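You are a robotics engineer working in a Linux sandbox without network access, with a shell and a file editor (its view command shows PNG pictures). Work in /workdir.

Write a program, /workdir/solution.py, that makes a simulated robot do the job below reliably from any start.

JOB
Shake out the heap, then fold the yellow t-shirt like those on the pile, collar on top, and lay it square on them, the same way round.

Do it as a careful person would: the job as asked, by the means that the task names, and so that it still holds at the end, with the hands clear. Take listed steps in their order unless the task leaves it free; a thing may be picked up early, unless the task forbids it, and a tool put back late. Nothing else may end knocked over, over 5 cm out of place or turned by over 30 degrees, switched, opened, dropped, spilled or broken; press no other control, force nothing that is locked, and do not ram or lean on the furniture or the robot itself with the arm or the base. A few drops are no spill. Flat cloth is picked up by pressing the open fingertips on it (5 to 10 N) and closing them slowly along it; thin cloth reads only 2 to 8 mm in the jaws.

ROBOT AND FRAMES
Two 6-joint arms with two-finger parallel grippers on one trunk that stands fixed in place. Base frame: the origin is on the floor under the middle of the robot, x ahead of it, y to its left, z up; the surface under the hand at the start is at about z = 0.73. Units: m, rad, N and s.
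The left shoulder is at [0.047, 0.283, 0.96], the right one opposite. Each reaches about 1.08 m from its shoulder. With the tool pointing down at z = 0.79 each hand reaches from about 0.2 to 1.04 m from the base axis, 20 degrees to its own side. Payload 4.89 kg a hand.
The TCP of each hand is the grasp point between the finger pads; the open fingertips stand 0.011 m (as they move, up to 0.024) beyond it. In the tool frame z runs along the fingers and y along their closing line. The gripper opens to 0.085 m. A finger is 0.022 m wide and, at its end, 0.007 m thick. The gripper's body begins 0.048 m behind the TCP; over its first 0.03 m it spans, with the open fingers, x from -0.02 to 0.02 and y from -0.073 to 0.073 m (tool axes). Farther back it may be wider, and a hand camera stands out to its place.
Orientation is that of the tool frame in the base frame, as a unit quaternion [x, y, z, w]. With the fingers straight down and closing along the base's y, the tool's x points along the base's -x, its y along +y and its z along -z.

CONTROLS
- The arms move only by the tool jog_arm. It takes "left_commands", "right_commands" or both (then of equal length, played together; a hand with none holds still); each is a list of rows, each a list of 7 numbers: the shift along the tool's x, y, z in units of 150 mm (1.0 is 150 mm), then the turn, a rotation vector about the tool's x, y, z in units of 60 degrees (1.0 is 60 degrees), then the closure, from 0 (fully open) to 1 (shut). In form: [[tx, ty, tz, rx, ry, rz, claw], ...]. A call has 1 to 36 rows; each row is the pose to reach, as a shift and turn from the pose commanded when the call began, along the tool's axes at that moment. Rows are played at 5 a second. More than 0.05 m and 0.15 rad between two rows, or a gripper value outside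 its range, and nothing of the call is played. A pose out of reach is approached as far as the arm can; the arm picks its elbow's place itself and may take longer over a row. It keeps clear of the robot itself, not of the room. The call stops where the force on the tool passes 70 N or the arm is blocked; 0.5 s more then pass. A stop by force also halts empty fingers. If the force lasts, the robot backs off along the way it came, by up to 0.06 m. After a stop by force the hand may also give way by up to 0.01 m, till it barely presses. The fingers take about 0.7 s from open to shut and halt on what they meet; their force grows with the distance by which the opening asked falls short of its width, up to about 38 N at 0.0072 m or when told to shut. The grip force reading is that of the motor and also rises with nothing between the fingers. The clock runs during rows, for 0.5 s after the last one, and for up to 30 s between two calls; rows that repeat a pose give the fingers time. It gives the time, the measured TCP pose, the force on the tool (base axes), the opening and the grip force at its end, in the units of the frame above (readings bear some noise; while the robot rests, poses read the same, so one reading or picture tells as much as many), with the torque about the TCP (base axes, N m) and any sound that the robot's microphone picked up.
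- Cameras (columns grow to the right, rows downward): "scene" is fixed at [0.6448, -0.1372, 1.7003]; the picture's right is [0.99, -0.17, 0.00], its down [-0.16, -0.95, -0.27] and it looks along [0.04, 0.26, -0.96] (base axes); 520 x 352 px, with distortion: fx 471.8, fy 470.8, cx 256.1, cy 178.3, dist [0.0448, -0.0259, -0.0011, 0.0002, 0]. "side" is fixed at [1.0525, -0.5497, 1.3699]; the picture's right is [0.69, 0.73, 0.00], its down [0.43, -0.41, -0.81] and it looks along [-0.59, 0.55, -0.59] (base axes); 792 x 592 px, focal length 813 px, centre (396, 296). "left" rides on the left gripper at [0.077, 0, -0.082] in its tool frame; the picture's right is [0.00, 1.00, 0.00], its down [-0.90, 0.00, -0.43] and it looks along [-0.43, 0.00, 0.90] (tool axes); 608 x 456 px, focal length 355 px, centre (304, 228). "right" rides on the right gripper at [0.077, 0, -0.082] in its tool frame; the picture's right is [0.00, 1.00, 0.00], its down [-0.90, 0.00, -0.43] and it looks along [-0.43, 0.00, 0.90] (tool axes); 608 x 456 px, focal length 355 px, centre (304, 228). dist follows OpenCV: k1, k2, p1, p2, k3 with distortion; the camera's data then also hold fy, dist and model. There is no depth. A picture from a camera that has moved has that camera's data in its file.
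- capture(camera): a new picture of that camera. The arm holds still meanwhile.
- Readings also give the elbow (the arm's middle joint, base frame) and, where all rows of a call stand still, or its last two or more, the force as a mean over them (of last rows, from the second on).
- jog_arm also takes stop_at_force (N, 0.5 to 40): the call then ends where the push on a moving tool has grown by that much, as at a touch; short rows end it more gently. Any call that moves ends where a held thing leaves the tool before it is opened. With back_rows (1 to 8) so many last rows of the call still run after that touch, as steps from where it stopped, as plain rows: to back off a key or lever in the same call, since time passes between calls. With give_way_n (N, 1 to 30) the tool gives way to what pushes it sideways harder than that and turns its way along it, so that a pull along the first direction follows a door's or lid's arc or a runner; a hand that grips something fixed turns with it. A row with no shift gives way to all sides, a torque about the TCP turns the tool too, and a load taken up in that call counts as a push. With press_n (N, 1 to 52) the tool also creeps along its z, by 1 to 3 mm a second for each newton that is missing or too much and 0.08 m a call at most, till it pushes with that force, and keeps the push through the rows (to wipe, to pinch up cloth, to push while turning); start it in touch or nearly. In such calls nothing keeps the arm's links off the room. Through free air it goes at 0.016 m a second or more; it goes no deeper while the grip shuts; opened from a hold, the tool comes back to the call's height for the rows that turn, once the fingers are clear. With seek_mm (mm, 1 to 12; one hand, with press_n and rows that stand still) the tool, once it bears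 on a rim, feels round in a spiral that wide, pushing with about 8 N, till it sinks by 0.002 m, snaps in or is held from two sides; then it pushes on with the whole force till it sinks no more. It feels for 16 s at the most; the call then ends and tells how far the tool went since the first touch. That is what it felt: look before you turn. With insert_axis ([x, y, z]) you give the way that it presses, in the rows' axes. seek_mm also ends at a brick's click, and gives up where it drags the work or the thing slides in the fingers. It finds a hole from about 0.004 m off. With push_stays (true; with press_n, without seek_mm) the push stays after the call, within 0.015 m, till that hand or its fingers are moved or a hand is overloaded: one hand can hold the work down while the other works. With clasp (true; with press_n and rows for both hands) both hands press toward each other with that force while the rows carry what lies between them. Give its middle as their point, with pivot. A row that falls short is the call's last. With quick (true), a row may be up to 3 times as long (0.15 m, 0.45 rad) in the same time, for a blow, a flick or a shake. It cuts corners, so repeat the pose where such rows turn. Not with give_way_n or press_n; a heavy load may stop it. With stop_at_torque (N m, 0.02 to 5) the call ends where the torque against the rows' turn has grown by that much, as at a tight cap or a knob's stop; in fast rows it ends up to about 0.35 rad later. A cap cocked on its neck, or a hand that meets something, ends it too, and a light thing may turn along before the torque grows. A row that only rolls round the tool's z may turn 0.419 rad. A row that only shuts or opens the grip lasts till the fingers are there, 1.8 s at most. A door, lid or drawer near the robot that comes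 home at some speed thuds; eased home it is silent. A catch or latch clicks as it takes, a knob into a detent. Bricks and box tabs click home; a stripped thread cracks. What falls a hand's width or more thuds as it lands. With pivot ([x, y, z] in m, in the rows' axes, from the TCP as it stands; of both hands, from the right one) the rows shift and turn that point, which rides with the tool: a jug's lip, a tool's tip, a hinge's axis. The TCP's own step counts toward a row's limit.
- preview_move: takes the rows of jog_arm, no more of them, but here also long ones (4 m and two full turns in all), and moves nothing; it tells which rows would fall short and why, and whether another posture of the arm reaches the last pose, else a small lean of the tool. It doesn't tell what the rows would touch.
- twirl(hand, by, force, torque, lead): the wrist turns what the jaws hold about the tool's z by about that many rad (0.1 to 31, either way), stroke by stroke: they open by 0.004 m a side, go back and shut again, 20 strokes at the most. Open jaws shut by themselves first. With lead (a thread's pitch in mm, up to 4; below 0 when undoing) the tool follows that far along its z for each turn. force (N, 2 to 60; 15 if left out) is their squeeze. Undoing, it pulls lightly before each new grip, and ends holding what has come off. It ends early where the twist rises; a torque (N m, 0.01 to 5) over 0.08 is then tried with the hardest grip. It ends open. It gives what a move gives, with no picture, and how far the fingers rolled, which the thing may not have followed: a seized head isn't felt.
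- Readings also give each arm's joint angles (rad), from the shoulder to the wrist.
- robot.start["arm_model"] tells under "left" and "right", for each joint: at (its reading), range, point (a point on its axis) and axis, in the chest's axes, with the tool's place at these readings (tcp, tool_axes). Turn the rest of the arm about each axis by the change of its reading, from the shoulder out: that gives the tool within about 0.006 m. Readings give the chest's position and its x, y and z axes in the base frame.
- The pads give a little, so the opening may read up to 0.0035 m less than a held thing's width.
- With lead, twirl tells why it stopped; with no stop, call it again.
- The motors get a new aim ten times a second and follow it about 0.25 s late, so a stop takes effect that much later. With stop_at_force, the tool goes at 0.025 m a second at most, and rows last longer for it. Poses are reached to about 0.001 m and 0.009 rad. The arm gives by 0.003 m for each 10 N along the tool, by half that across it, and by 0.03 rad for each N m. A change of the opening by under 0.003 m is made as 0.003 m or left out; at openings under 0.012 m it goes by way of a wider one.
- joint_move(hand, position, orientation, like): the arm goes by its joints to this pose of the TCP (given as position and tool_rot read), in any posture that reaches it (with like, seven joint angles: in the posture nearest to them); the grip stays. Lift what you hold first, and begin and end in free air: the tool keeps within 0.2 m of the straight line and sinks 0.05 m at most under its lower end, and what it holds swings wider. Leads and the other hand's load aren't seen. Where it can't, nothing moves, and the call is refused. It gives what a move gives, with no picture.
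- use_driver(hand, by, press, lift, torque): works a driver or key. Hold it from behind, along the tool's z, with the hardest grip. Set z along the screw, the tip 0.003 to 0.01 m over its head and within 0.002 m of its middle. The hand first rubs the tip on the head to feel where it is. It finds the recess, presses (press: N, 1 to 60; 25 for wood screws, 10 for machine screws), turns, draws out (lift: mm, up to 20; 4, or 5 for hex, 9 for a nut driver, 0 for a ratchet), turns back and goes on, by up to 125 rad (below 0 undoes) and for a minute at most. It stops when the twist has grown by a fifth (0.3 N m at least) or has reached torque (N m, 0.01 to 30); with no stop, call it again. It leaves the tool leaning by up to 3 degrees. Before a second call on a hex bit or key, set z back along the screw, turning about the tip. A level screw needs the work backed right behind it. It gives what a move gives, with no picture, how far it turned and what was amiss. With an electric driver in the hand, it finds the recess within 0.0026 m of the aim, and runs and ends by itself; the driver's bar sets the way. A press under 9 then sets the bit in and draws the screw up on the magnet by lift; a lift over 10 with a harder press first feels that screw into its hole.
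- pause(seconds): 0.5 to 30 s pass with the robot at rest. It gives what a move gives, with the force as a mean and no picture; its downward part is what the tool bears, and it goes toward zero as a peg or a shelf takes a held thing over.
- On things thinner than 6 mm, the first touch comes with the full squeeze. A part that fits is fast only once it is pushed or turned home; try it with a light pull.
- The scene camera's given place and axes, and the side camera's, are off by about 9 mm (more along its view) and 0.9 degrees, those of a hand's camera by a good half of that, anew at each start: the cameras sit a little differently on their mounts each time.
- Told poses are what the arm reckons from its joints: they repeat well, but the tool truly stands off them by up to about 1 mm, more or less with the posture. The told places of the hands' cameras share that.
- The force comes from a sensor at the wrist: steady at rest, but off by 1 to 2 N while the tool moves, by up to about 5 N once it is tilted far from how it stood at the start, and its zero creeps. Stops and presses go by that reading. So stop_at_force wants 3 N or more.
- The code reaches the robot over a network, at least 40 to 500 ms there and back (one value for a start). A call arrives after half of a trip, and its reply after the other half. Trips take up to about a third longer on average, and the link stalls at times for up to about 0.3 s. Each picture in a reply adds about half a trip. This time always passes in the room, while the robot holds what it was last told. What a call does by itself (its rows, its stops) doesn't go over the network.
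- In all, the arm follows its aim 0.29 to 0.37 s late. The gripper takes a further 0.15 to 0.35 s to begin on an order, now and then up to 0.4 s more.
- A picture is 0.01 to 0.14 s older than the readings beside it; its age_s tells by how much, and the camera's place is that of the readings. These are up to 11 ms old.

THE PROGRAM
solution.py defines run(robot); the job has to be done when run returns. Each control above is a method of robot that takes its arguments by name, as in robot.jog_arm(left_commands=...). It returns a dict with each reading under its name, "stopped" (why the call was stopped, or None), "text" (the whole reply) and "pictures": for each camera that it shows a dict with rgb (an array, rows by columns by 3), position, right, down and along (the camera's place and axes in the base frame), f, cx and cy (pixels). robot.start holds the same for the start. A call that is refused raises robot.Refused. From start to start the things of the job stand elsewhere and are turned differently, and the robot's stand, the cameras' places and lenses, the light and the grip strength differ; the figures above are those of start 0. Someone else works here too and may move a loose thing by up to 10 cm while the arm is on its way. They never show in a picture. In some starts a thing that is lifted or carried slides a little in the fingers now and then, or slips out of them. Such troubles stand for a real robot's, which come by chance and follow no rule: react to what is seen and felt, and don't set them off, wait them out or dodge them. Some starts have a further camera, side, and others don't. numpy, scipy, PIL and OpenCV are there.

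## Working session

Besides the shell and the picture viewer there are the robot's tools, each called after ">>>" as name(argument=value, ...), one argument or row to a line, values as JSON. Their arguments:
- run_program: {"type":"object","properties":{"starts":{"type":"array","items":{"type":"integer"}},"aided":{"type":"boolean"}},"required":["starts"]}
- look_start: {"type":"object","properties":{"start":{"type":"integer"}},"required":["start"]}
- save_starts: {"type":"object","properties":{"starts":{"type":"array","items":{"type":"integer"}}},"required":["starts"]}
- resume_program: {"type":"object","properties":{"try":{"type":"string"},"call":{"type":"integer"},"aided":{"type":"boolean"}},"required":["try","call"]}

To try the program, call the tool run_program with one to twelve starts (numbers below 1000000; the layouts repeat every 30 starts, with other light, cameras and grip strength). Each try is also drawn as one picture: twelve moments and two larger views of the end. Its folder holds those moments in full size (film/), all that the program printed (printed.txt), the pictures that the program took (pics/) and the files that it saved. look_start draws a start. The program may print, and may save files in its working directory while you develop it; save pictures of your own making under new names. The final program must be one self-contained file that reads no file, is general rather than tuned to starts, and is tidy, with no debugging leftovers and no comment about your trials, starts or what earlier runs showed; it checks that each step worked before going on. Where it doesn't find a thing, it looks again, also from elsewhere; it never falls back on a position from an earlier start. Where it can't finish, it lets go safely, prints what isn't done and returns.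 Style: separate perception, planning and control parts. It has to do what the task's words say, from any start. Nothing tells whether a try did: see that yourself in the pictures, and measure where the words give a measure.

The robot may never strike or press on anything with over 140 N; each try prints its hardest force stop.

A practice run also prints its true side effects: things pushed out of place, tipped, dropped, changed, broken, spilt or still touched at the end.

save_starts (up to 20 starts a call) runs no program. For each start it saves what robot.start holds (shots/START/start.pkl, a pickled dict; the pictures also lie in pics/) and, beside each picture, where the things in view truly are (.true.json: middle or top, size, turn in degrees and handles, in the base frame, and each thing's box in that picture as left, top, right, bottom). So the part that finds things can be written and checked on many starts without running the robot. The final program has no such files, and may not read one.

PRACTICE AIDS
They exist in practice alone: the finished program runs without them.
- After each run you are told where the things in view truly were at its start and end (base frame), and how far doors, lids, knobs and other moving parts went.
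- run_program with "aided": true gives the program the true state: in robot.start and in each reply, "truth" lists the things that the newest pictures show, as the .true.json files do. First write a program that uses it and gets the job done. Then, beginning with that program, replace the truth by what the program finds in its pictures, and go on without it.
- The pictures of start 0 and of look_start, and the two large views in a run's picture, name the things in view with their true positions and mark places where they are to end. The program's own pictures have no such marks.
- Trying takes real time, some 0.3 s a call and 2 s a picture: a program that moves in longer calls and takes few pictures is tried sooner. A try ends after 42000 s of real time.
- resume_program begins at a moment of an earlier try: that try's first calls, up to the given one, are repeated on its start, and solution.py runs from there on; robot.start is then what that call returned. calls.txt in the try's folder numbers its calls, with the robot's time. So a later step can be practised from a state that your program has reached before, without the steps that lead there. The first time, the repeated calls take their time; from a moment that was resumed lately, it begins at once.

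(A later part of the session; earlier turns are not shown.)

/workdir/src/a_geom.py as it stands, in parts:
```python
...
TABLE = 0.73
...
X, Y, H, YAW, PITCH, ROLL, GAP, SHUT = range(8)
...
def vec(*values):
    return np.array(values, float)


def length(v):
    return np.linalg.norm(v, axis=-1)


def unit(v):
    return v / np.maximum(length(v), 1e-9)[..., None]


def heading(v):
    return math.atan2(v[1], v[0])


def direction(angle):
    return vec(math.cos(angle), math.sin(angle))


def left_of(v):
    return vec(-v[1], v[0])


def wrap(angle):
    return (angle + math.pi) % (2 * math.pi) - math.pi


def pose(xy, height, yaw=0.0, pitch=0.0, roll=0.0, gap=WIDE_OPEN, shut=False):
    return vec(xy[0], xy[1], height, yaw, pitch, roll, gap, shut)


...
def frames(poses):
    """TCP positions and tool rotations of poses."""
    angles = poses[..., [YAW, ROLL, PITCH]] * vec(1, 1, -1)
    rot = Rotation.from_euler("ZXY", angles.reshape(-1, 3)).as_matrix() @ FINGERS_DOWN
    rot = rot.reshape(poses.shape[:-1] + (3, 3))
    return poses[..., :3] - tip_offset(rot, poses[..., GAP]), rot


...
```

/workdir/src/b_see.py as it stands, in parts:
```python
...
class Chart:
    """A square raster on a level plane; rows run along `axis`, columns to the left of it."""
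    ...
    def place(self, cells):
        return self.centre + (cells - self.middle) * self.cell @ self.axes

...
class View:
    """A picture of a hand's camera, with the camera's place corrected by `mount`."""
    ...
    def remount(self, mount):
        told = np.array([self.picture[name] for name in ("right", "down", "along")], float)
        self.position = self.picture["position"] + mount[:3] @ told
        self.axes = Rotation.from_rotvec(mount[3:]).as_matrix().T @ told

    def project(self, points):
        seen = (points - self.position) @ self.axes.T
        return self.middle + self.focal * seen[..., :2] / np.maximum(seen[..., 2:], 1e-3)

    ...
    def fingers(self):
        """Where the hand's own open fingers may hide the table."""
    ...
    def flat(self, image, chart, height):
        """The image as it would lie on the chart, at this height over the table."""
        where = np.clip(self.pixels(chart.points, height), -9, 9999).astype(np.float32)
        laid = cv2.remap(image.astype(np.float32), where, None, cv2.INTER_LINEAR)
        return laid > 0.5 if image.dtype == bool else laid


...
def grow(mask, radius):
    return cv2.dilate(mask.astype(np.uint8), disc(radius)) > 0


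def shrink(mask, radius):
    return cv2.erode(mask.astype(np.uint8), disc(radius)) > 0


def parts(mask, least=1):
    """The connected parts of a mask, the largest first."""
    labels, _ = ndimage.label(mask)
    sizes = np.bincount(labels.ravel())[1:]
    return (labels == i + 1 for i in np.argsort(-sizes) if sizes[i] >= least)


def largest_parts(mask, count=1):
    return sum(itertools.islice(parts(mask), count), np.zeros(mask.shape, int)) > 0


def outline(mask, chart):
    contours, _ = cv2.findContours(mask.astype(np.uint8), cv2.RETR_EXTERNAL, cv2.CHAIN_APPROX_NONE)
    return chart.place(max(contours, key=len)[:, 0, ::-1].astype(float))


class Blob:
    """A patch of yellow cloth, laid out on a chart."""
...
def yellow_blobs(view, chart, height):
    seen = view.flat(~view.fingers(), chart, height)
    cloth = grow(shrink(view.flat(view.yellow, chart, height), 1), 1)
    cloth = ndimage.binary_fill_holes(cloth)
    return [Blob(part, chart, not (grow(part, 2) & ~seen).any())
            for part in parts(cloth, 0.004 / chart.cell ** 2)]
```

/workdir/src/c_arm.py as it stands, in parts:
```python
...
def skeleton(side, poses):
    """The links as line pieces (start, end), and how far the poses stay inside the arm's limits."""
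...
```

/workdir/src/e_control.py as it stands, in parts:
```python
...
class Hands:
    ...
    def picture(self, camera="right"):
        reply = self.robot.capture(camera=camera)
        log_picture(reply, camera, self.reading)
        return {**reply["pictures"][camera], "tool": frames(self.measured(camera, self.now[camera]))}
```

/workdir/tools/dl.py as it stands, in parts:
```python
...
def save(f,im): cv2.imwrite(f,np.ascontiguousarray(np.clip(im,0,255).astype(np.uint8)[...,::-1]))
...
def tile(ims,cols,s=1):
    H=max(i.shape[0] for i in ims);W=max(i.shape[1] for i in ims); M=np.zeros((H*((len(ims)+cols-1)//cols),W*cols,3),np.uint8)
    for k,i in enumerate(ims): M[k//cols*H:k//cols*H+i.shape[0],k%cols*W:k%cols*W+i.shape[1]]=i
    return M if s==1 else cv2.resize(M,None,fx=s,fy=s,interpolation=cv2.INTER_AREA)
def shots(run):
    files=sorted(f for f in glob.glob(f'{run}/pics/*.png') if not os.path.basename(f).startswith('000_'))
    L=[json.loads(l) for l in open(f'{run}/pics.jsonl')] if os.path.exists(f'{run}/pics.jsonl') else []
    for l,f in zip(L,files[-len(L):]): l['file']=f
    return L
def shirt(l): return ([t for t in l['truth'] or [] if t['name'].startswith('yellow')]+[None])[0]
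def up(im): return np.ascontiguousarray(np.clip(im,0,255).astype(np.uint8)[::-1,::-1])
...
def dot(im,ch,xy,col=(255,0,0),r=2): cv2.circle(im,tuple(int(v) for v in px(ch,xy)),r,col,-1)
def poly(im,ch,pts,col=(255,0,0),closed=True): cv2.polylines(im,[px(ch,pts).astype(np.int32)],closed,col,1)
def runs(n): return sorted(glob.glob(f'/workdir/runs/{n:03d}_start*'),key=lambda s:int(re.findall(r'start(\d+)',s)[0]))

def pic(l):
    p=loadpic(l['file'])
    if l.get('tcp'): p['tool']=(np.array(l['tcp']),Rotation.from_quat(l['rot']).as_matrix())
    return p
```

View /workdir/tmp/a.png

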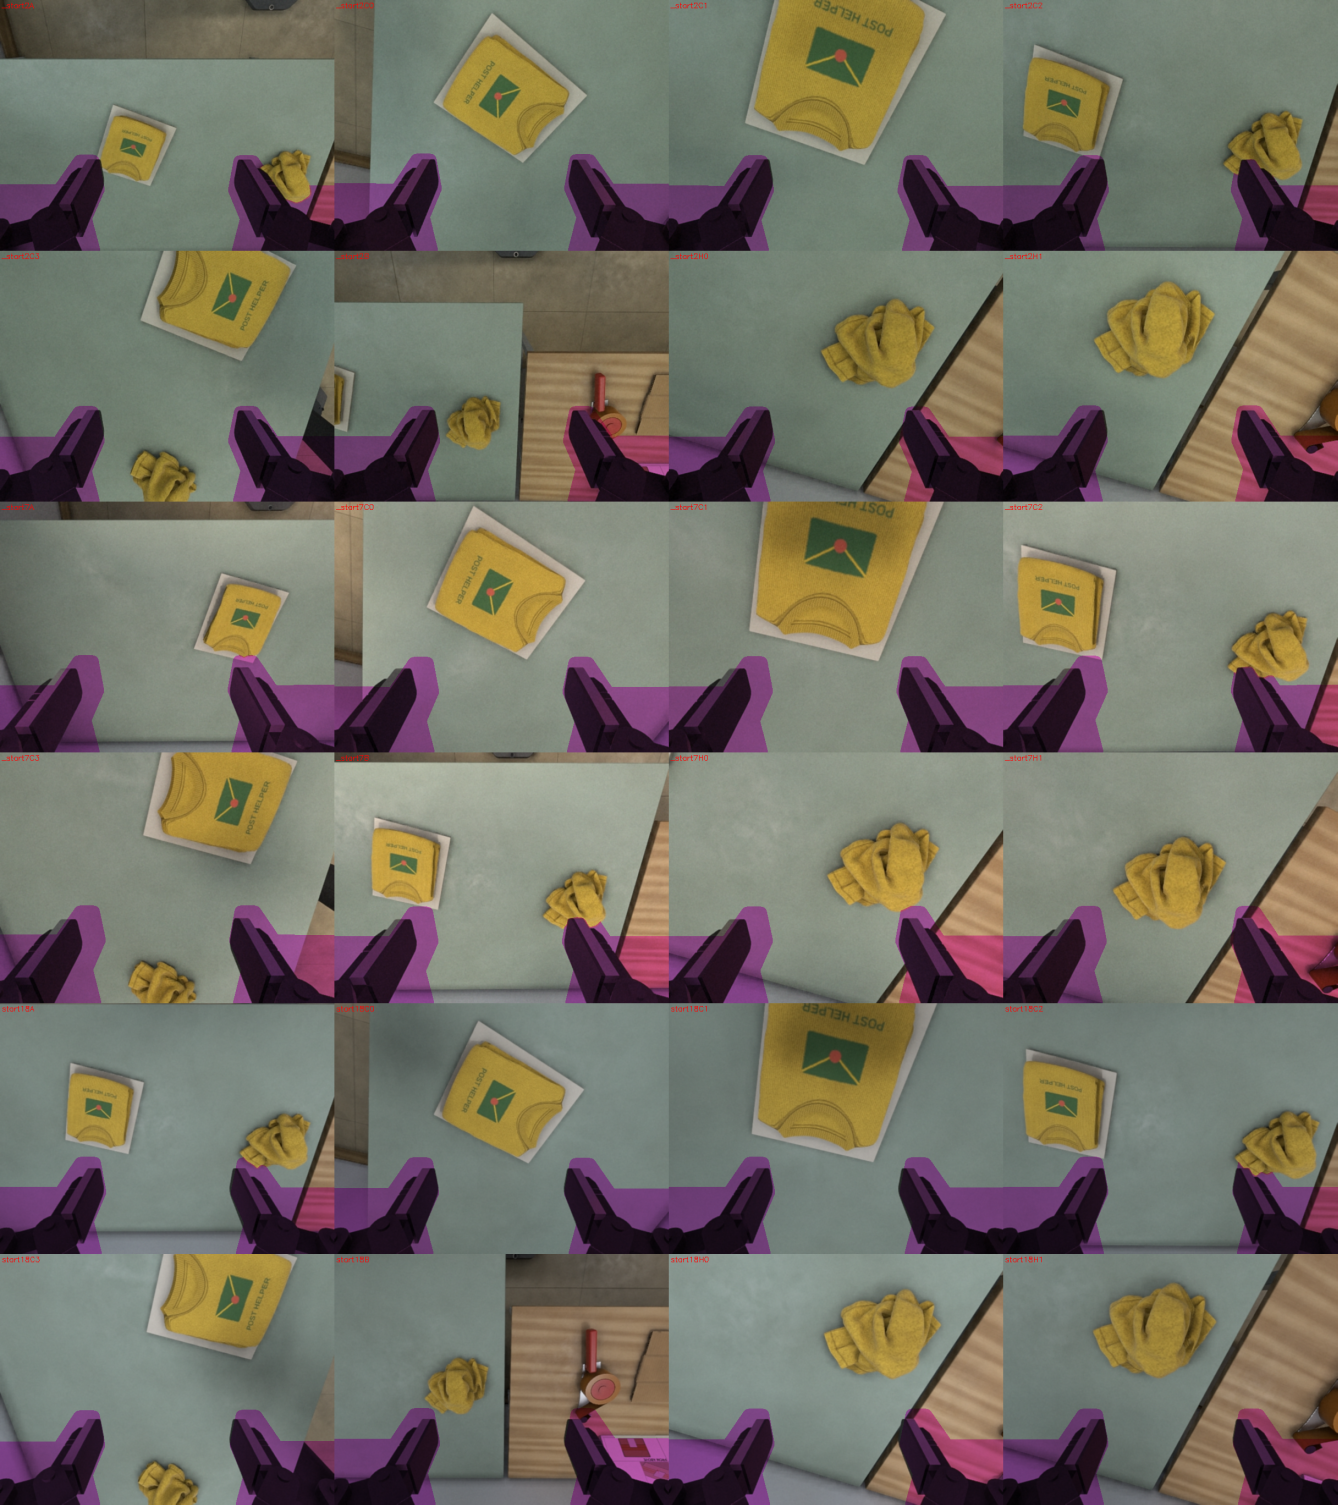

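```bash
cd /workdir; cat > src/b_see2.py <<'E'

# ---------------------------------------------------------------- perception: the pile and the table

class Box:
    """A rectangle on the table: middle, direction of its length, length, width and height."""

    def __init__(self, centre, axis, size, height=0.0):
        self.centre, self.axis, self.height = centre, axis, height
        self.length, self.width = size
        self.across = left_of(axis)

    def at(self, along, across=0.0):
        return self.centre + along * self.axis + across * self.across

    def local(self, points):
        return (points - self.centre) @ np.array([self.axis, self.across]).T

    def corners(self, margin=0.0):
        return np.array([self.at(a * (self.length / 2 + margin), b * (self.width / 2 + margin))
                         for a, b in ((1, 1), (1, -1), (-1, -1), (-1, 1))])


def tint(rgb):
    """Red against green and blue, whatever the light's strength."""
    return np.ascontiguousarray(rgb[..., 0] / (rgb.sum(-1) + 10), np.float32)


def track_pattern(views, xy, height):
    """Finds the pattern that the first view shows round xy in each view; gives pixels and scores."""
    small, large = Chart(xy, 0.05, 0.001), Chart(xy, 0.085, 0.001)
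    pattern = tint(views[0].flat(views[0].rgb, small, height))
    pixels, scores = [], []
    for view in views:
        match = cv2.matchTemplate(tint(view.flat(view.rgb, large, height)), pattern, cv2.TM_CCOEFF_NORMED)
        peak = match > match.max() - 0.03
        cell = vec(*ndimage.center_of_mass((match - match.max() + 0.03) * peak))
        pixels.append(view.pixels(large.place(cell + small.middle), height))
        scores.append(match.max())
    return np.array(pixels), np.array(scores)


def calibrate(views, xy, height):
    """From views of the pile's top: the camera's error on its mount, the top's height, the misfit."""
    mount, spread = np.zeros(6), vec(0.005, 0.005, 0.005, 0.008, 0.008, 0.008)

    def misfit(guess):
        for view in views:
            view.remount(guess[:6])
        seen = np.array([view.project(guess[6:]) for view in views])
        return np.concatenate([(seen - pixels)[scores > 0.6].ravel() / 0.4, guess[:6] / spread])

    for _ in range(3):
        pixels, scores = track_pattern(views, xy, height)
        fit = least_squares(misfit, vec(*mount, *xy, TABLE + height), x_scale=0.01)
        worst = 0.4 * abs(misfit(fit.x)[:-6]).max() if (scores > 0.6).sum() >= 4 else math.inf
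        mount, xy, height = fit.x[:6], fit.x[6:8], float(np.clip(fit.x[8] - TABLE, 0, 0.2))
    return mount, height, worst


def straight_sides(rim, axis):
    """The rectangle through the middle stretches of an outline's sides, its length along about `axis`."""
    box = Box(rim.mean(0), axis, (0, 0))
    for _ in range(3):
        local = box.local(rim)
        low, high = local.min(0), local.max(0)
        local -= (low + high) / 2
        tilts, edges = [], np.zeros((2, 2))
        for normal, (end, sign) in itertools.product((0, 1), enumerate((-1, 1))):
            middle = abs(local[:, 1 - normal]) < 0.36 * (high - low)[1 - normal]
            side = local[middle & (sign * local[:, normal] > 0)]
            edges[normal, end] = sign * np.percentile(sign * side[:, normal], 60 if normal else 80)
            tilts.append(np.polyfit(side[:, 1 - normal], side[:, normal], 1)[0] * (1 if normal else -1))
        turn = math.atan(np.dot(tilts, (0.15, 0.15, 0.35, 0.35)))
        centre = box.at(*((low + high) / 2 + edges.mean(1)))
        box = Box(centre, direction(heading(box.axis) + turn), edges[:, 1] - edges[:, 0])
    return box


def seam_strength(view, centre, axis, height):
    """How much stitching shows on the yellow cloth in a collar-sized field."""
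    chart = Chart(centre, 0.05, 0.001, axis)
    shade = np.log(view.flat(view.rgb, chart, height)[..., 1] + 5)
    cloth = shrink(view.flat(view.yellow, chart, height), 6) & (abs(np.arange(101) - 50) < 18)[:, None]
    grooves = cv2.GaussianBlur(shade, (0, 0), 5) - cv2.GaussianBlur(shade, (0, 0), 1.2)
    return float(np.percentile(grooves[cloth], 95)) if cloth.sum() > 300 else 0.0


def collar_first(box, view):
    """The box turned so that its axis points to the end where the collar shows."""
    ends = [seam_strength(view, box.at(sign * (box.length / 2 - 0.02)), box.axis, box.height) for sign in (1, -1)]
    log("seams", np.array(ends))
    return Box(box.centre, box.axis * (1 if ends[0] >= ends[1] else -1), (box.length, box.width), box.height)


def common_blob(views, xy, height, half=0.3, cell=0.002):
    """The cloth round xy on which all views agree, or None."""
    chart = Chart(xy, half, cell)
    cloth, unseen = np.ones(chart.points.shape[:2], bool), np.ones(chart.points.shape[:2], bool)
    for view in views:
        seen = view.flat(~view.fingers(), chart, height)
        cloth &= view.flat(view.yellow, chart, height) | ~seen
        unseen &= ~seen
    cloth = ndimage.binary_fill_holes(grow(shrink(cloth & ~unseen, 1), 1))
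    blobs = [Blob(part, chart, not (grow(part, 2) & unseen).any()) for part in parts(cloth, 0.004 / cell ** 2)]
    return min(blobs, key=lambda blob: length(blob.centre - xy), default=None)


def pile_top(views, xy, height):
    """The top of the pile, with its axis toward the collar; None if it is not in full view."""
    blob = common_blob(views, xy, height - 0.008, 0.25, 0.001)
    if blob is None or not blob.whole or blob.fill < 0.84:
        return None
    box = straight_sides(blob.rim, blob.axis)
    box.height = height
    return collar_first(box, views[0])


def table_top(views, beside):
    """The outline of the surface that has the colour found round the box `beside`."""
    chart = Chart((0.7, -0.3), 0.9, 0.005)
    gap = (abs(beside.local(chart.points)) - vec(beside.length, beside.width) / 2).max(-1)
    top = np.zeros(gap.shape, bool)
    for view in views:
        rgb, seen = view.flat(view.rgb, chart, 0), view.flat(~view.fingers(), chart, 0)
        hue = rgb / (rgb.sum(-1, keepdims=True) + 1)
        known = seen & (shrink(top, 4) | ((gap > 0.06) & (gap < 0.1))) & ~view.flat(view.yellow, chart, 0)
        if known.sum() > 50:
            top |= seen & (length(hue - np.median(hue[known], 0)) < 0.017)
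    top = grow(largest_parts(shrink(top, 3)), 3)
    return cv2.convexHull(outline(top, chart).astype(np.float32))[:, 0]


# ---------------------------------------------------------------- perception: the shirt

def farthest_ends(blob):
    """The two corners of a heap that lie farthest apart, each with the way into the cloth from it."""
    hull = cv2.convexHull(blob.rim.astype(np.float32))[:, 0].astype(float)
    apart = length(hull[:, None] - hull)
    tips = hull[list(np.unravel_index(apart.argmax(), apart.shape))]
    return [(tip, unit(blob.points[length(blob.points - tip) < 0.04].mean(0) - tip)) for tip in tips]

E
cat > tmp/v.py <<'E'
exec(open('/workdir/tools/dl.py').read())
def log(*a): print(*[np.round(x,3) if isinstance(x,np.ndarray) else x for x in a],end=' ')
import time
ims=[];ims2=[]
for r in runs(9):
    L=shots(r); vs=[View(pic(l)) for l in L]; t0=time.time()
    b=max(yellow_blobs(vs[0], Chart((0.7, -0.4), 0.75, 0.004), 0.04), key=lambda b: b.fill)
    cal=[vs[i] for i in (1,0,2,3,4)]
    mount,h,worst=calibrate(cal,b.centre,0.04)
    for v in vs: v.remount(mount)
    print(r[-7:],(mount*1000).round(1),'h %.4f w %.2f'%(h,worst),end=' ')
    P=pile_top(cal,b.centre,h)
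    print(P.centre.round(3),'%.1f %.3f %.3f'%(math.degrees(heading(P.axis))-90,P.length,P.width),[(t['centre'][:2],t['yaw']) for t in pickle.load(open(r+'/x.pkl','rb'))] if 0 else '')
    tab=table_top([vs[0],vs[3],vs[5],vs[6],vs[7]],P)
    t=shirt(L[-1]); gun=np.array([x for x in L[0]['truth'] if 'tape' in x['name']][0]['centre'][:2]) if any('tape' in x['name'] for x in L[0]['truth']) else np.zeros(2)
    B=common_blob(vs[6:],np.array(t['centre'][:2]),0.004)
    E=sorted(farthest_ends(B),key=lambda e:e[0][1]); s2,s3=np.array(t['own_corners'][2:])[:,:2]
    th=heading(s3-s2)-math.atan2(0.202,-0.032); Z=np.array([direction(th),left_of(direction(th))])
    print('    cuffs',(Z@(E[0][0]-s2)).round(3),(Z@(E[1][0]-s3)).round(3),[round(math.degrees(wrap(heading(e[1])-th))) for e in E],'table',tab[:,0].min().round(3),tab[:,1].max().round(3),tab[:,0].max().round(3),(gun-[.35,.3]).round(3),'%.1fs'%(time.time()-t0))
    ch=Chart(B.centre,0.15,0.001); im=up(vs[7].flat(vs[7].rgb,ch,0.004)); poly(im,ch,B.rim)
    for c in t['own_corners']: dot(im,ch,c,(0,0,255))
    for e in E: dot(im,ch,e[0]); dot(im,ch,e[0]+0.02*e[1])
    dot(im,ch,s2+vec(.008,.006)@Z,(0,255,0)); dot(im,ch,s3+vec(0,.004)@Z,(0,255,0))
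    ims.append(im)
    ch=Chart(P.centre,0.15,0.001); im=up(cal[0].flat(cal[0].rgb,ch,h-0.005)); poly(im,ch,P.corners()); dot(im,ch,P.at(0.1)); dot(im,ch,P.centre,(0,0,255)); ims2.append(im)
save('tmp/a.png',tile(ims[:10]+ims2[:10],5))
E
python3 tmp/v.py
```

```text
_start0 [-2.3 -2.  -0.9 10.8 -0.6 -1.6] h 0.0368 w 0.10 seams [0.056 0.028] [ 0.682 -0.761] -77.0 0.212 0.180 
    cuffs [-0.006 -0.014] [-0.008  0.022] [70, -82] table 0.4 0.085 1.25 [0.406 0.074] 0.4s
_start2 [-4.  -3.4 -1.2 -0.3  5.3  1.9] h 0.0306 w 0.41 seams [0.015 0.06 ] [ 0.735 -0.72 ] -111.1 0.217 0.178 
    cuffs [-0.004 -0.014] [-0.01  0.02] [74, -82] table 0.445 -0.015 1.29 [-0.35 -0.3 ] 0.3s
_start4 [ 0.4 -0.6 -0.3 -4.8  7.4  0.2] h 0.0308 w 0.17 seams [0.049 0.024] [ 0.62  -0.648] -70.8 0.212 0.179 
    cuffs [-0.006 -0.013] [-0.011  0.018] [71, -81] table 0.395 0.135 1.24 [0.406 0.124] 0.3s
_start6 [ 1.2  2.6  1.1  4.3  4.1 -4.7] h 0.0398 w 0.24 seams [0.017 0.059] [ 0.52  -0.764] -114.4 0.215 0.181 
    cuffs [-0.006 -0.015] [-0.004  0.023] [68, -85] table 0.285 0.085 1.1 [0.256 0.074] 0.3s
_start7 [6.5 2.5 1.1 1.1 4.3 6.8] h 0.0491 w 0.06 seams [0.02  0.059] [ 0.63  -0.361] -105.0 0.214 0.179 
    cuffs [ 0.001 -0.015] [-0.003  0.026] [72, -82] table 0.345 0.385 1.21 [0.356 0.374] 0.3s
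_start9 [ 2.1  0.6  0.3 -2.5 10.7  3.6] h 0.0453 w 0.22 seams [0.053 0.013] [ 0.474 -0.686] -75.0 0.215 0.180 
    cuffs [-0.005 -0.016] [-0.008  0.024] [70, -80] table 0.3 0.085 1.15 [0.306 0.074] 0.3s
start10 [-2.6  4.2  1.8 -1.   2.5 -7.5] h 0.0425 w 0.20 seams [0.057 0.017] [ 0.602 -0.593] -69.7 0.215 0.180 
    cuffs [-0.006 -0.016] [-0.007  0.024] [69, -79] table 0.395 0.135 1.245 [0.406 0.124] 0.3s
start11 [ -6.6  -5.1  -2.1   0.6 -11.9   4.8] h 0.0315 w 0.18 seams [0.064 0.015] [ 0.683 -0.622] -89.0 0.213 0.177 
    cuffs [-0.004 -0.013] [-0.012  0.018] [71, -79] table 0.395 0.135 1.235 [0.406 0.124] 0.3s
start13 [ 0.8 -1.4 -0.7  3.4  2.1  0.3] h 0.0486 w 0.11 seams [0.056 0.03 ] [ 0.528 -0.525] -60.7 0.214 0.178 
    cuffs [-0.005 -0.014] [-0.008  0.026] [71, -80] table 0.3 0.185 1.105 [0.256 0.174] 0.3s
start16 [ 0.6  4.3  1.7  0.1 -5.2 -1.2] h 0.0450 w 0.11 seams [0.064 0.027] [ 0.692 -0.884] -75.5 0.213 0.181 
    cuffs [-0.004 -0.014] [-0.007  0.026] [70, -81] table 0.4 -0.06 1.255 [-0.35 -0.3 ] 0.3s
start18 [  1.2  -8.7  -3.6 -10.7  -2.1  -1.3] h 0.0322 w 0.19 seams [0.026 0.056] [ 0.591 -0.812] -103.3 0.213 0.179 
    cuffs [-0.005 -0.015] [-0.01   0.016] [71, -82] table 0.3 -0.065 1.135 [-0.35 -0.3 ] 0.3s
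start23 [-4.5  3.8  1.5 -4.9  4.7 -0.7] h 0.0458 w 0.09 seams [0.028 0.053] [ 0.649 -0.399] -92.7 0.213 0.176 
    cuffs [-0.001 -0.014] [-0.006  0.024] [73, -82] table 0.34 0.38 1.205 [0.356 0.374] 0.3s
```

View /workdir/tmp/a.png

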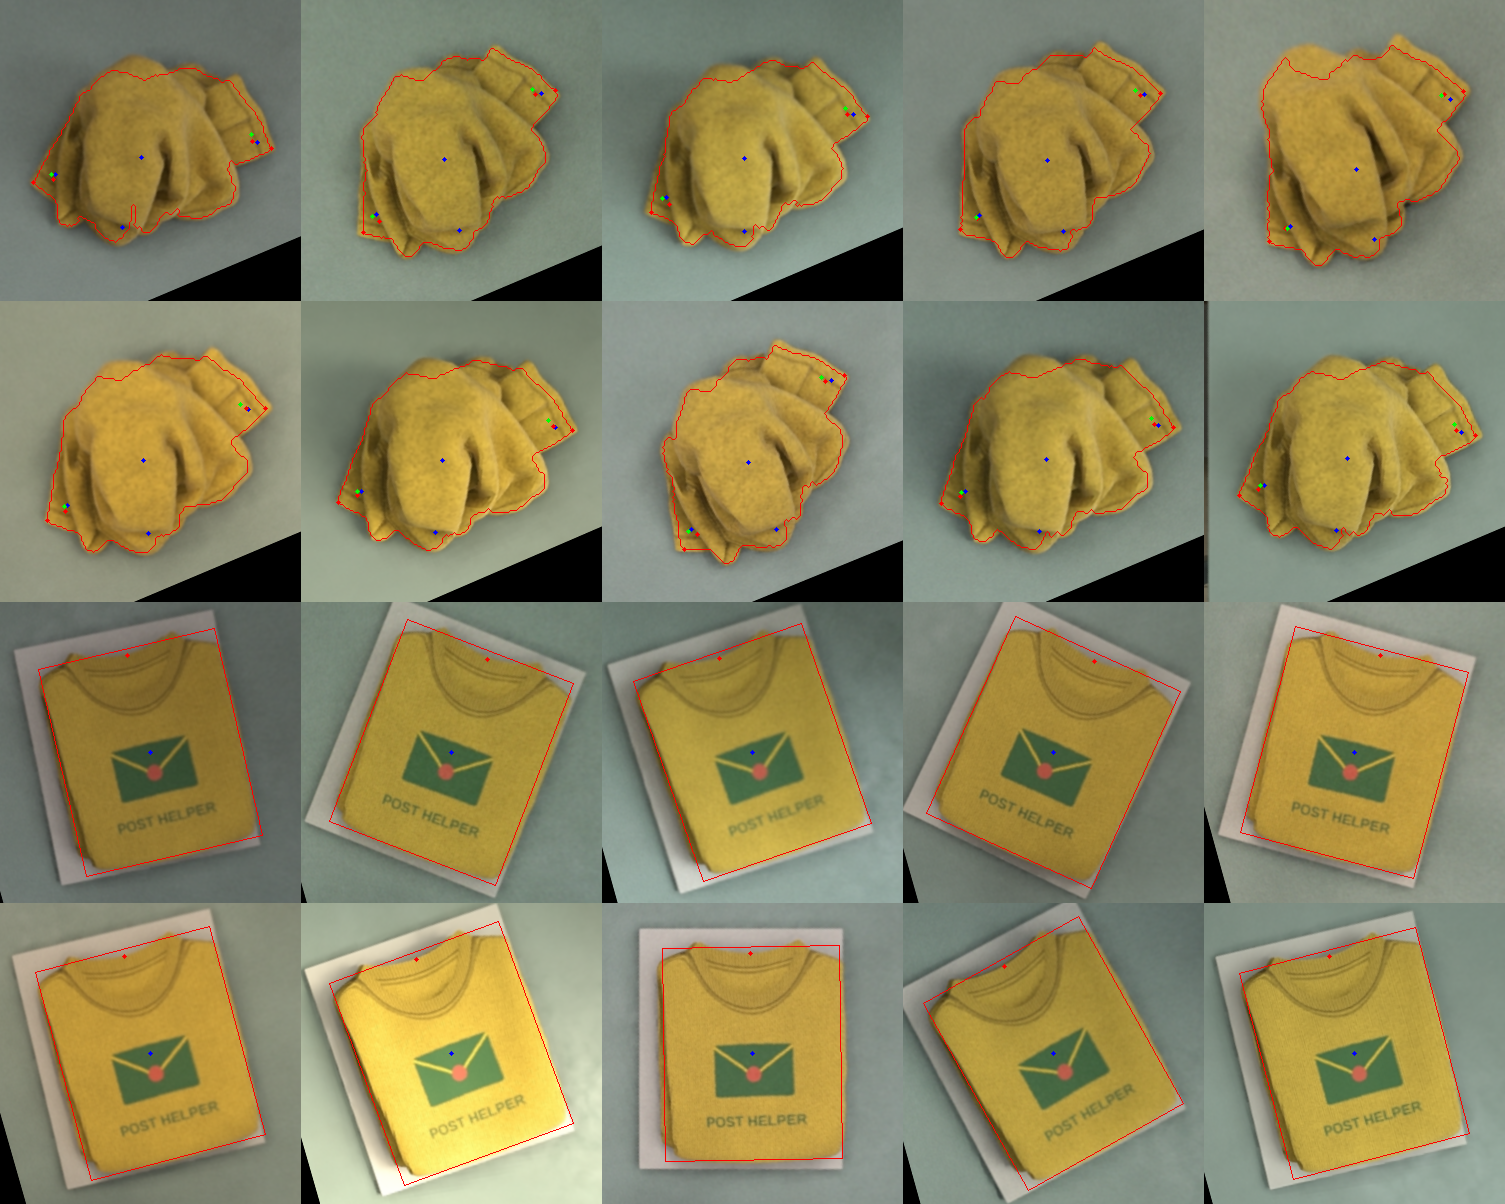

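```bash
cd /workdir; cat >> src/c_arm.py <<'E'

def aim_camera(xy, distance, yaw, pitch=-0.05, roll=0.0, up=0.2, aside=0.0):
    """A pose of the right hand whose camera has xy this far off, so far up and right in its picture."""
    probe = pose((0, 0), 0, yaw, pitch, roll)
    tcp, rot = frames(probe)
    sight = rot @ unit(vec(-0.43, 0, 0.9) + up * vec(0.9, 0, 0.43) + vec(0, aside, 0))
    lens = vec(*xy, TABLE) - distance * sight
    probe[:YAW] = lens - tcp - rot @ vec(0.077, 0, -0.082)
    while skeleton("right", probe)[2] < 0.005 and length(probe[:H] - vec(0.45, -0.42)) > 0.02:
        probe[:H] += 0.01 * unit(vec(0.45, -0.42) - probe[:H])
    return probe

E
cat > tmp/v.py <<'E'
exec(open('/workdir/tools/dl.py').read())
def cam(p):
    tcp,rot=frames(p); return dict(position=tcp+rot@vec(.077,0,-.082),right=rot@vec(0,1,0),down=rot@unit(vec(-.9,0,-.43)),along=rot@unit(vec(-.43,0,.9)),f=355,cx=304,cy=228,rgb=np.zeros((4,4,3)))
def score(specs,pile):
    ps=[pose((0.48,-0.6),0.5,0,-0.05)]+[aim_camera(pile,*s) for s in specs]
    vs=[View(cam(p)) for p in ps]; x0=vec(0,0,0,0,0,0,*pile,.775)
    def f(g):
        for v in vs: v.remount(g[:6])
        return np.concatenate([np.array([v.project(g[6:]) for v in vs]).ravel()/.4,g[:6]/vec(.005,.005,.005,.008,.008,.008)])
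    J=np.array([(f(x0+1e-5*e)-f(x0))/1e-5 for e in np.eye(9)]).T; C=np.linalg.inv(J.T@J)
    uv=f(x0)[:-6].reshape(-1,2)*.4
    return np.sqrt(np.diag(C))*1000,uv.round().tolist(),[(round(p[H],2),round(float(skeleton('right',p)[2]),2)) for p in ps]
for specs in ([(0.45,-1.3,-0.05,0,0.2,0),(0.3,0,-.05,0,0.35,0),(0.58,0,-.05,0,0.15,-.5),(0.47,1.57,-.05,0,0.4,0.25)],
 [(0.45,-1.3,-0.05,0,0.2,0),(0.3,0,0.55,0,0.35,0),(0.3,0,-.05,0,0.2,-.3),(0.47,1.57,-.05,0,0.4,0.25)],
 [(0.45,-1.3,-0.05,0,0.25,0),(0.3,-0.3,0.5,0,0.35,0.3),(0.3,0.3,-.4,0,0.2,-.3),(0.47,1.57,-.05,0,0.4,0.25)],
 [(0.45,-1.3,-0.2,0,0.2,0),(0.35,0,0.45,0,0.4,0.3),(0.3,0.5,-.3,0,0.15,-.3),(0.5,1.57,-.2,0,0.25,-0.35)],
 [(0.45,-1.3,-0.2,0,0.2,0),(0.35,0,0.45,0,0.4,0.3),(0.3,1.2,-.4,0,0.15,-.3),(0.35,1.57,.3,0,0.35,0.35)],
 ):
    print(specs)
    for pile in (vec(.735,-.72),vec(.69,-.884),vec(.47,-.69),vec(.63,-.36)):
        s,uv,m=score(specs,pile); print('  ',s.round(1),uv[1:],m[1:])
E
python3 tmp/v.py
```

```text
[(0.45, -1.3, -0.05, 0, 0.2, 0), (0.3, 0, -0.05, 0, 0.35, 0), (0.58, 0, -0.05, 0, 0.15, -0.5), (0.47, 1.57, -0.05, 0, 0.4, 0.25)]
   [1.  2.  4.6 1.9 1.9 2.3 0.3 0.4 5.2] [[304.0, 165.0], [304.0, 108.0], [110.0, 183.0], [403.0, 87.0]] [(np.float64(0.34), 0.08), (np.float64(0.2), 0.08), (np.float64(0.41), 0.13), (np.float64(0.36), 0.01)]
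   [1.1 2.1 4.6 2.3 2.2 2.6 0.4 0.4 5.3] [[304.0, 165.0], [304.0, 108.0], [110.0, 183.0], [392.0, 71.0]] [(np.float64(0.34), 0.04), (np.float64(0.2), 0.04), (np.float64(0.41), 0.13), (np.float64(0.36), 0.01)]
   [1.  2.1 4.6 2.  2.  2.4 0.4 0.4 5.2] [[304.0, 165.0], [304.0, 108.0], [110.0, 183.0], [403.0, 87.0]] [(np.float64(0.34), 0.13), (np.float64(0.2), 0.13), (np.float64(0.41), 0.13), (np.float64(0.36), 0.13)]
   [0.6 2.  4.6 1.8 1.2 1.6 0.3 0.3 5.1] [[304.0, 165.0], [304.0, 108.0], [110.0, 183.0], [403.0, 87.0]] [(np.float64(0.34), 0.13), (np.float64(0.2), 0.13), (np.float64(0.41), 0.13), (np.float64(0.36), 0.11)]
[(0.45, -1.3, -0.05, 0, 0.2, 0), (0.3, 0, 0.55, 0, 0.35, 0), (0.3, 0, -0.05, 0, 0.2, -0.3), (0.47, 1.57, -0.05, 0, 0.4, 0.25)]
   [0.7 0.8 1.  1.6 1.8 2.7 0.4 0.3 0.7] [[304.0, 165.0], [304.0, 144.0], [179.0, 170.0], [403.0, 87.0]] [(np.float64(0.34), 0.08), (np.float64(0.19), 0.12), (np.float64(0.19), 0.13), (np.float64(0.36), 0.01)]
   [0.6 0.8 1.  1.7 1.5 2.3 0.4 0.3 0.7] [[304.0, 165.0], [304.0, 144.0], [179.0, 170.0], [392.0, 71.0]] [(np.float64(0.34), 0.04), (np.float64(0.19), 0.11), (np.float64(0.19), 0.12), (np.float64(0.36), 0.01)]
   [0.8 0.9 1.1 1.9 2.4 3.7 0.4 0.4 0.8] [[304.0, 165.0], [304.0, 144.0], [179.0, 170.0], [403.0, 87.0]] [(np.float64(0.34), 0.13), (np.float64(0.19), 0.05), (np.float64(0.19), 0.13), (np.float64(0.36), 0.13)]
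   [0.8 1.1 1.1 2.9 2.  3.2 0.3 0.3 0.8] [[304.0, 165.0], [304.0, 144.0], [179.0, 170.0], [403.0, 87.0]] [(np.float64(0.34), 0.13), (np.float64(0.19), 0.07), (np.float64(0.19), 0.13), (np.float64(0.36), 0.11)]
[(0.45, -1.3, -0.05, 0, 0.25, 0), (0.3, -0.3, 0.5, 0, 0.35, 0.3), (0.3, 0.3, -0.4, 0, 0.2, -0.3), (0.47, 1.57, -0.05, 0, 0.4, 0.25)]
   [0.7 0.6 0.7 1.5 1.8 2.7 0.3 0.3 0.7] [[304.0, 146.0], [422.0, 143.0], [177.0, 147.0], [403.0, 87.0]] [(np.float64(0.35), 0.07), (np.float64(0.19), 0.12), (np.float64(0.16), 0.05), (np.float64(0.36), 0.01)]
   [0.6 0.7 0.7 1.7 1.5 2.2 0.3 0.3 0.6] [[304.0, 146.0], [422.0, 143.0], [177.0, 147.0], [392.0, 71.0]] [(np.float64(0.35), 0.02), (np.float64(0.19), 0.12), (np.float64(0.16), 0.04), (np.float64(0.36), 0.01)]
   [0.8 0.6 0.9 1.6 2.4 3.8 0.3 0.3 1. ] [[304.0, 146.0], [422.0, 143.0], [177.0, 147.0], [403.0, 87.0]] [(np.float64(0.35), 0.13), (np.float64(0.19), 0.07), (np.float64(0.16), 0.12), (np.float64(0.36), 0.13)]
   [0.7 0.8 0.7 2.2 1.6 3.  0.3 0.3 0.7] [[304.0, 146.0], [422.0, 143.0], [177.0, 147.0], [403.0, 87.0]] [(np.float64(0.35), 0.13), (np.float64(0.19), 0.08), (np.float64(0.16), 0.13), (np.float64(0.36), 0.11)]
[(0.45, -1.3, -0.2, 0, 0.2, 0), (0.35, 0, 0.45, 0, 0.4, 0.3), (0.3, 0.5, -0.3, 0, 0.15, -0.3), (0.5, 1.57, -0.2, 0, 0.25, -0.35)]
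   [1.3 0.8 0.9 2.7 2.  5.4 0.4 0.5 1.4] [[304.0, 159.0], [421.0, 116.0], [177.0, 175.0], [166.0, 139.0]] [(np.float64(0.34), 0.02), (np.float64(0.24), 0.12), (np.float64(0.17), 0.12), (np.float64(0.36), 0.13)]
   [0.9 1.2 1.  4.2 1.5 5.1 0.5 0.5 1.5] [[312.0, 202.0], [421.0, 116.0], [177.0, 175.0], [166.0, 139.0]] [(np.float64(0.34), 0.01), (np.float64(0.24), 0.11), (np.float64(0.17), 0.12), (np.float64(0.36), 0.1)]
   [0.8 0.7 1.  2.2 2.1 4.9 0.3 0.4 1.4] [[304.0, 159.0], [421.0, 116.0], [177.0, 175.0], [166.0, 139.0]] [(np.float64(0.34), 0.13), (np.float64(0.24), 0.11), (np.float64(0.17), 0.12), (np.float64(0.36), 0.06)]
   [0.9 0.9 0.7 2.  1.7 2.8 0.3 0.3 0.8] [[304.0, 159.0], [421.0, 116.0], [177.0, 175.0], [166.0, 139.0]] [(np.float64(0.34), 0.13), (np.float64(0.24), 0.13), (np.float64(0.17), 0.13), (np.float64(0.36), 0.13)]
[(0.45, -1.3, -0.2, 0, 0.2, 0), (0.35, 0, 0.45, 0, 0.4, 0.3), (0.3, 1.2, -0.4, 0, 0.15, -0.3), (0.35, 1.57, 0.3, 0, 0.35, 0.35)]
   [1.1 0.7 0.8 2.3 2.5 4.2 0.3 0.2 1. ] [[304.0, 159.0], [421.0, 116.0], [177.0, 168.0], [420.0, 104.0]] [(np.float64(0.34), 0.02), (np.float64(0.24), 0.12), (np.float64(0.17), 0.11), (np.float64(0.24), 0.01)]
   [0.8 0.9 0.7 3.2 1.9 3.7 0.3 0.3 1.1] [[312.0, 202.0], [421.0, 116.0], [177.0, 168.0], [400.0, 37.0]] [(np.float64(0.34), 0.01), (np.float64(0.24), 0.11), (np.float64(0.17), 0.12), (np.float64(0.24), 0.01)]
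   [0.9 0.8 1.  2.2 3.  4.4 0.3 0.2 1.3] [[304.0, 159.0], [421.0, 116.0], [177.0, 168.0], [443.0, 128.0]] [(np.float64(0.34), 0.13), (np.float64(0.24), 0.11), (np.float64(0.17), 0.1), (np.float64(0.24), 0.1)]
   [1.1 1.4 0.7 3.8 2.5 5.1 0.2 0.3 1.2] [[304.0, 159.0], [421.0, 116.0], [177.0, 168.0], [443.0, 128.0]] [(np.float64(0.34), 0.13), (np.float64(0.24), 0.13), (np.float64(0.17), 0.12), (np.float64(0.24), 0.12)]
```

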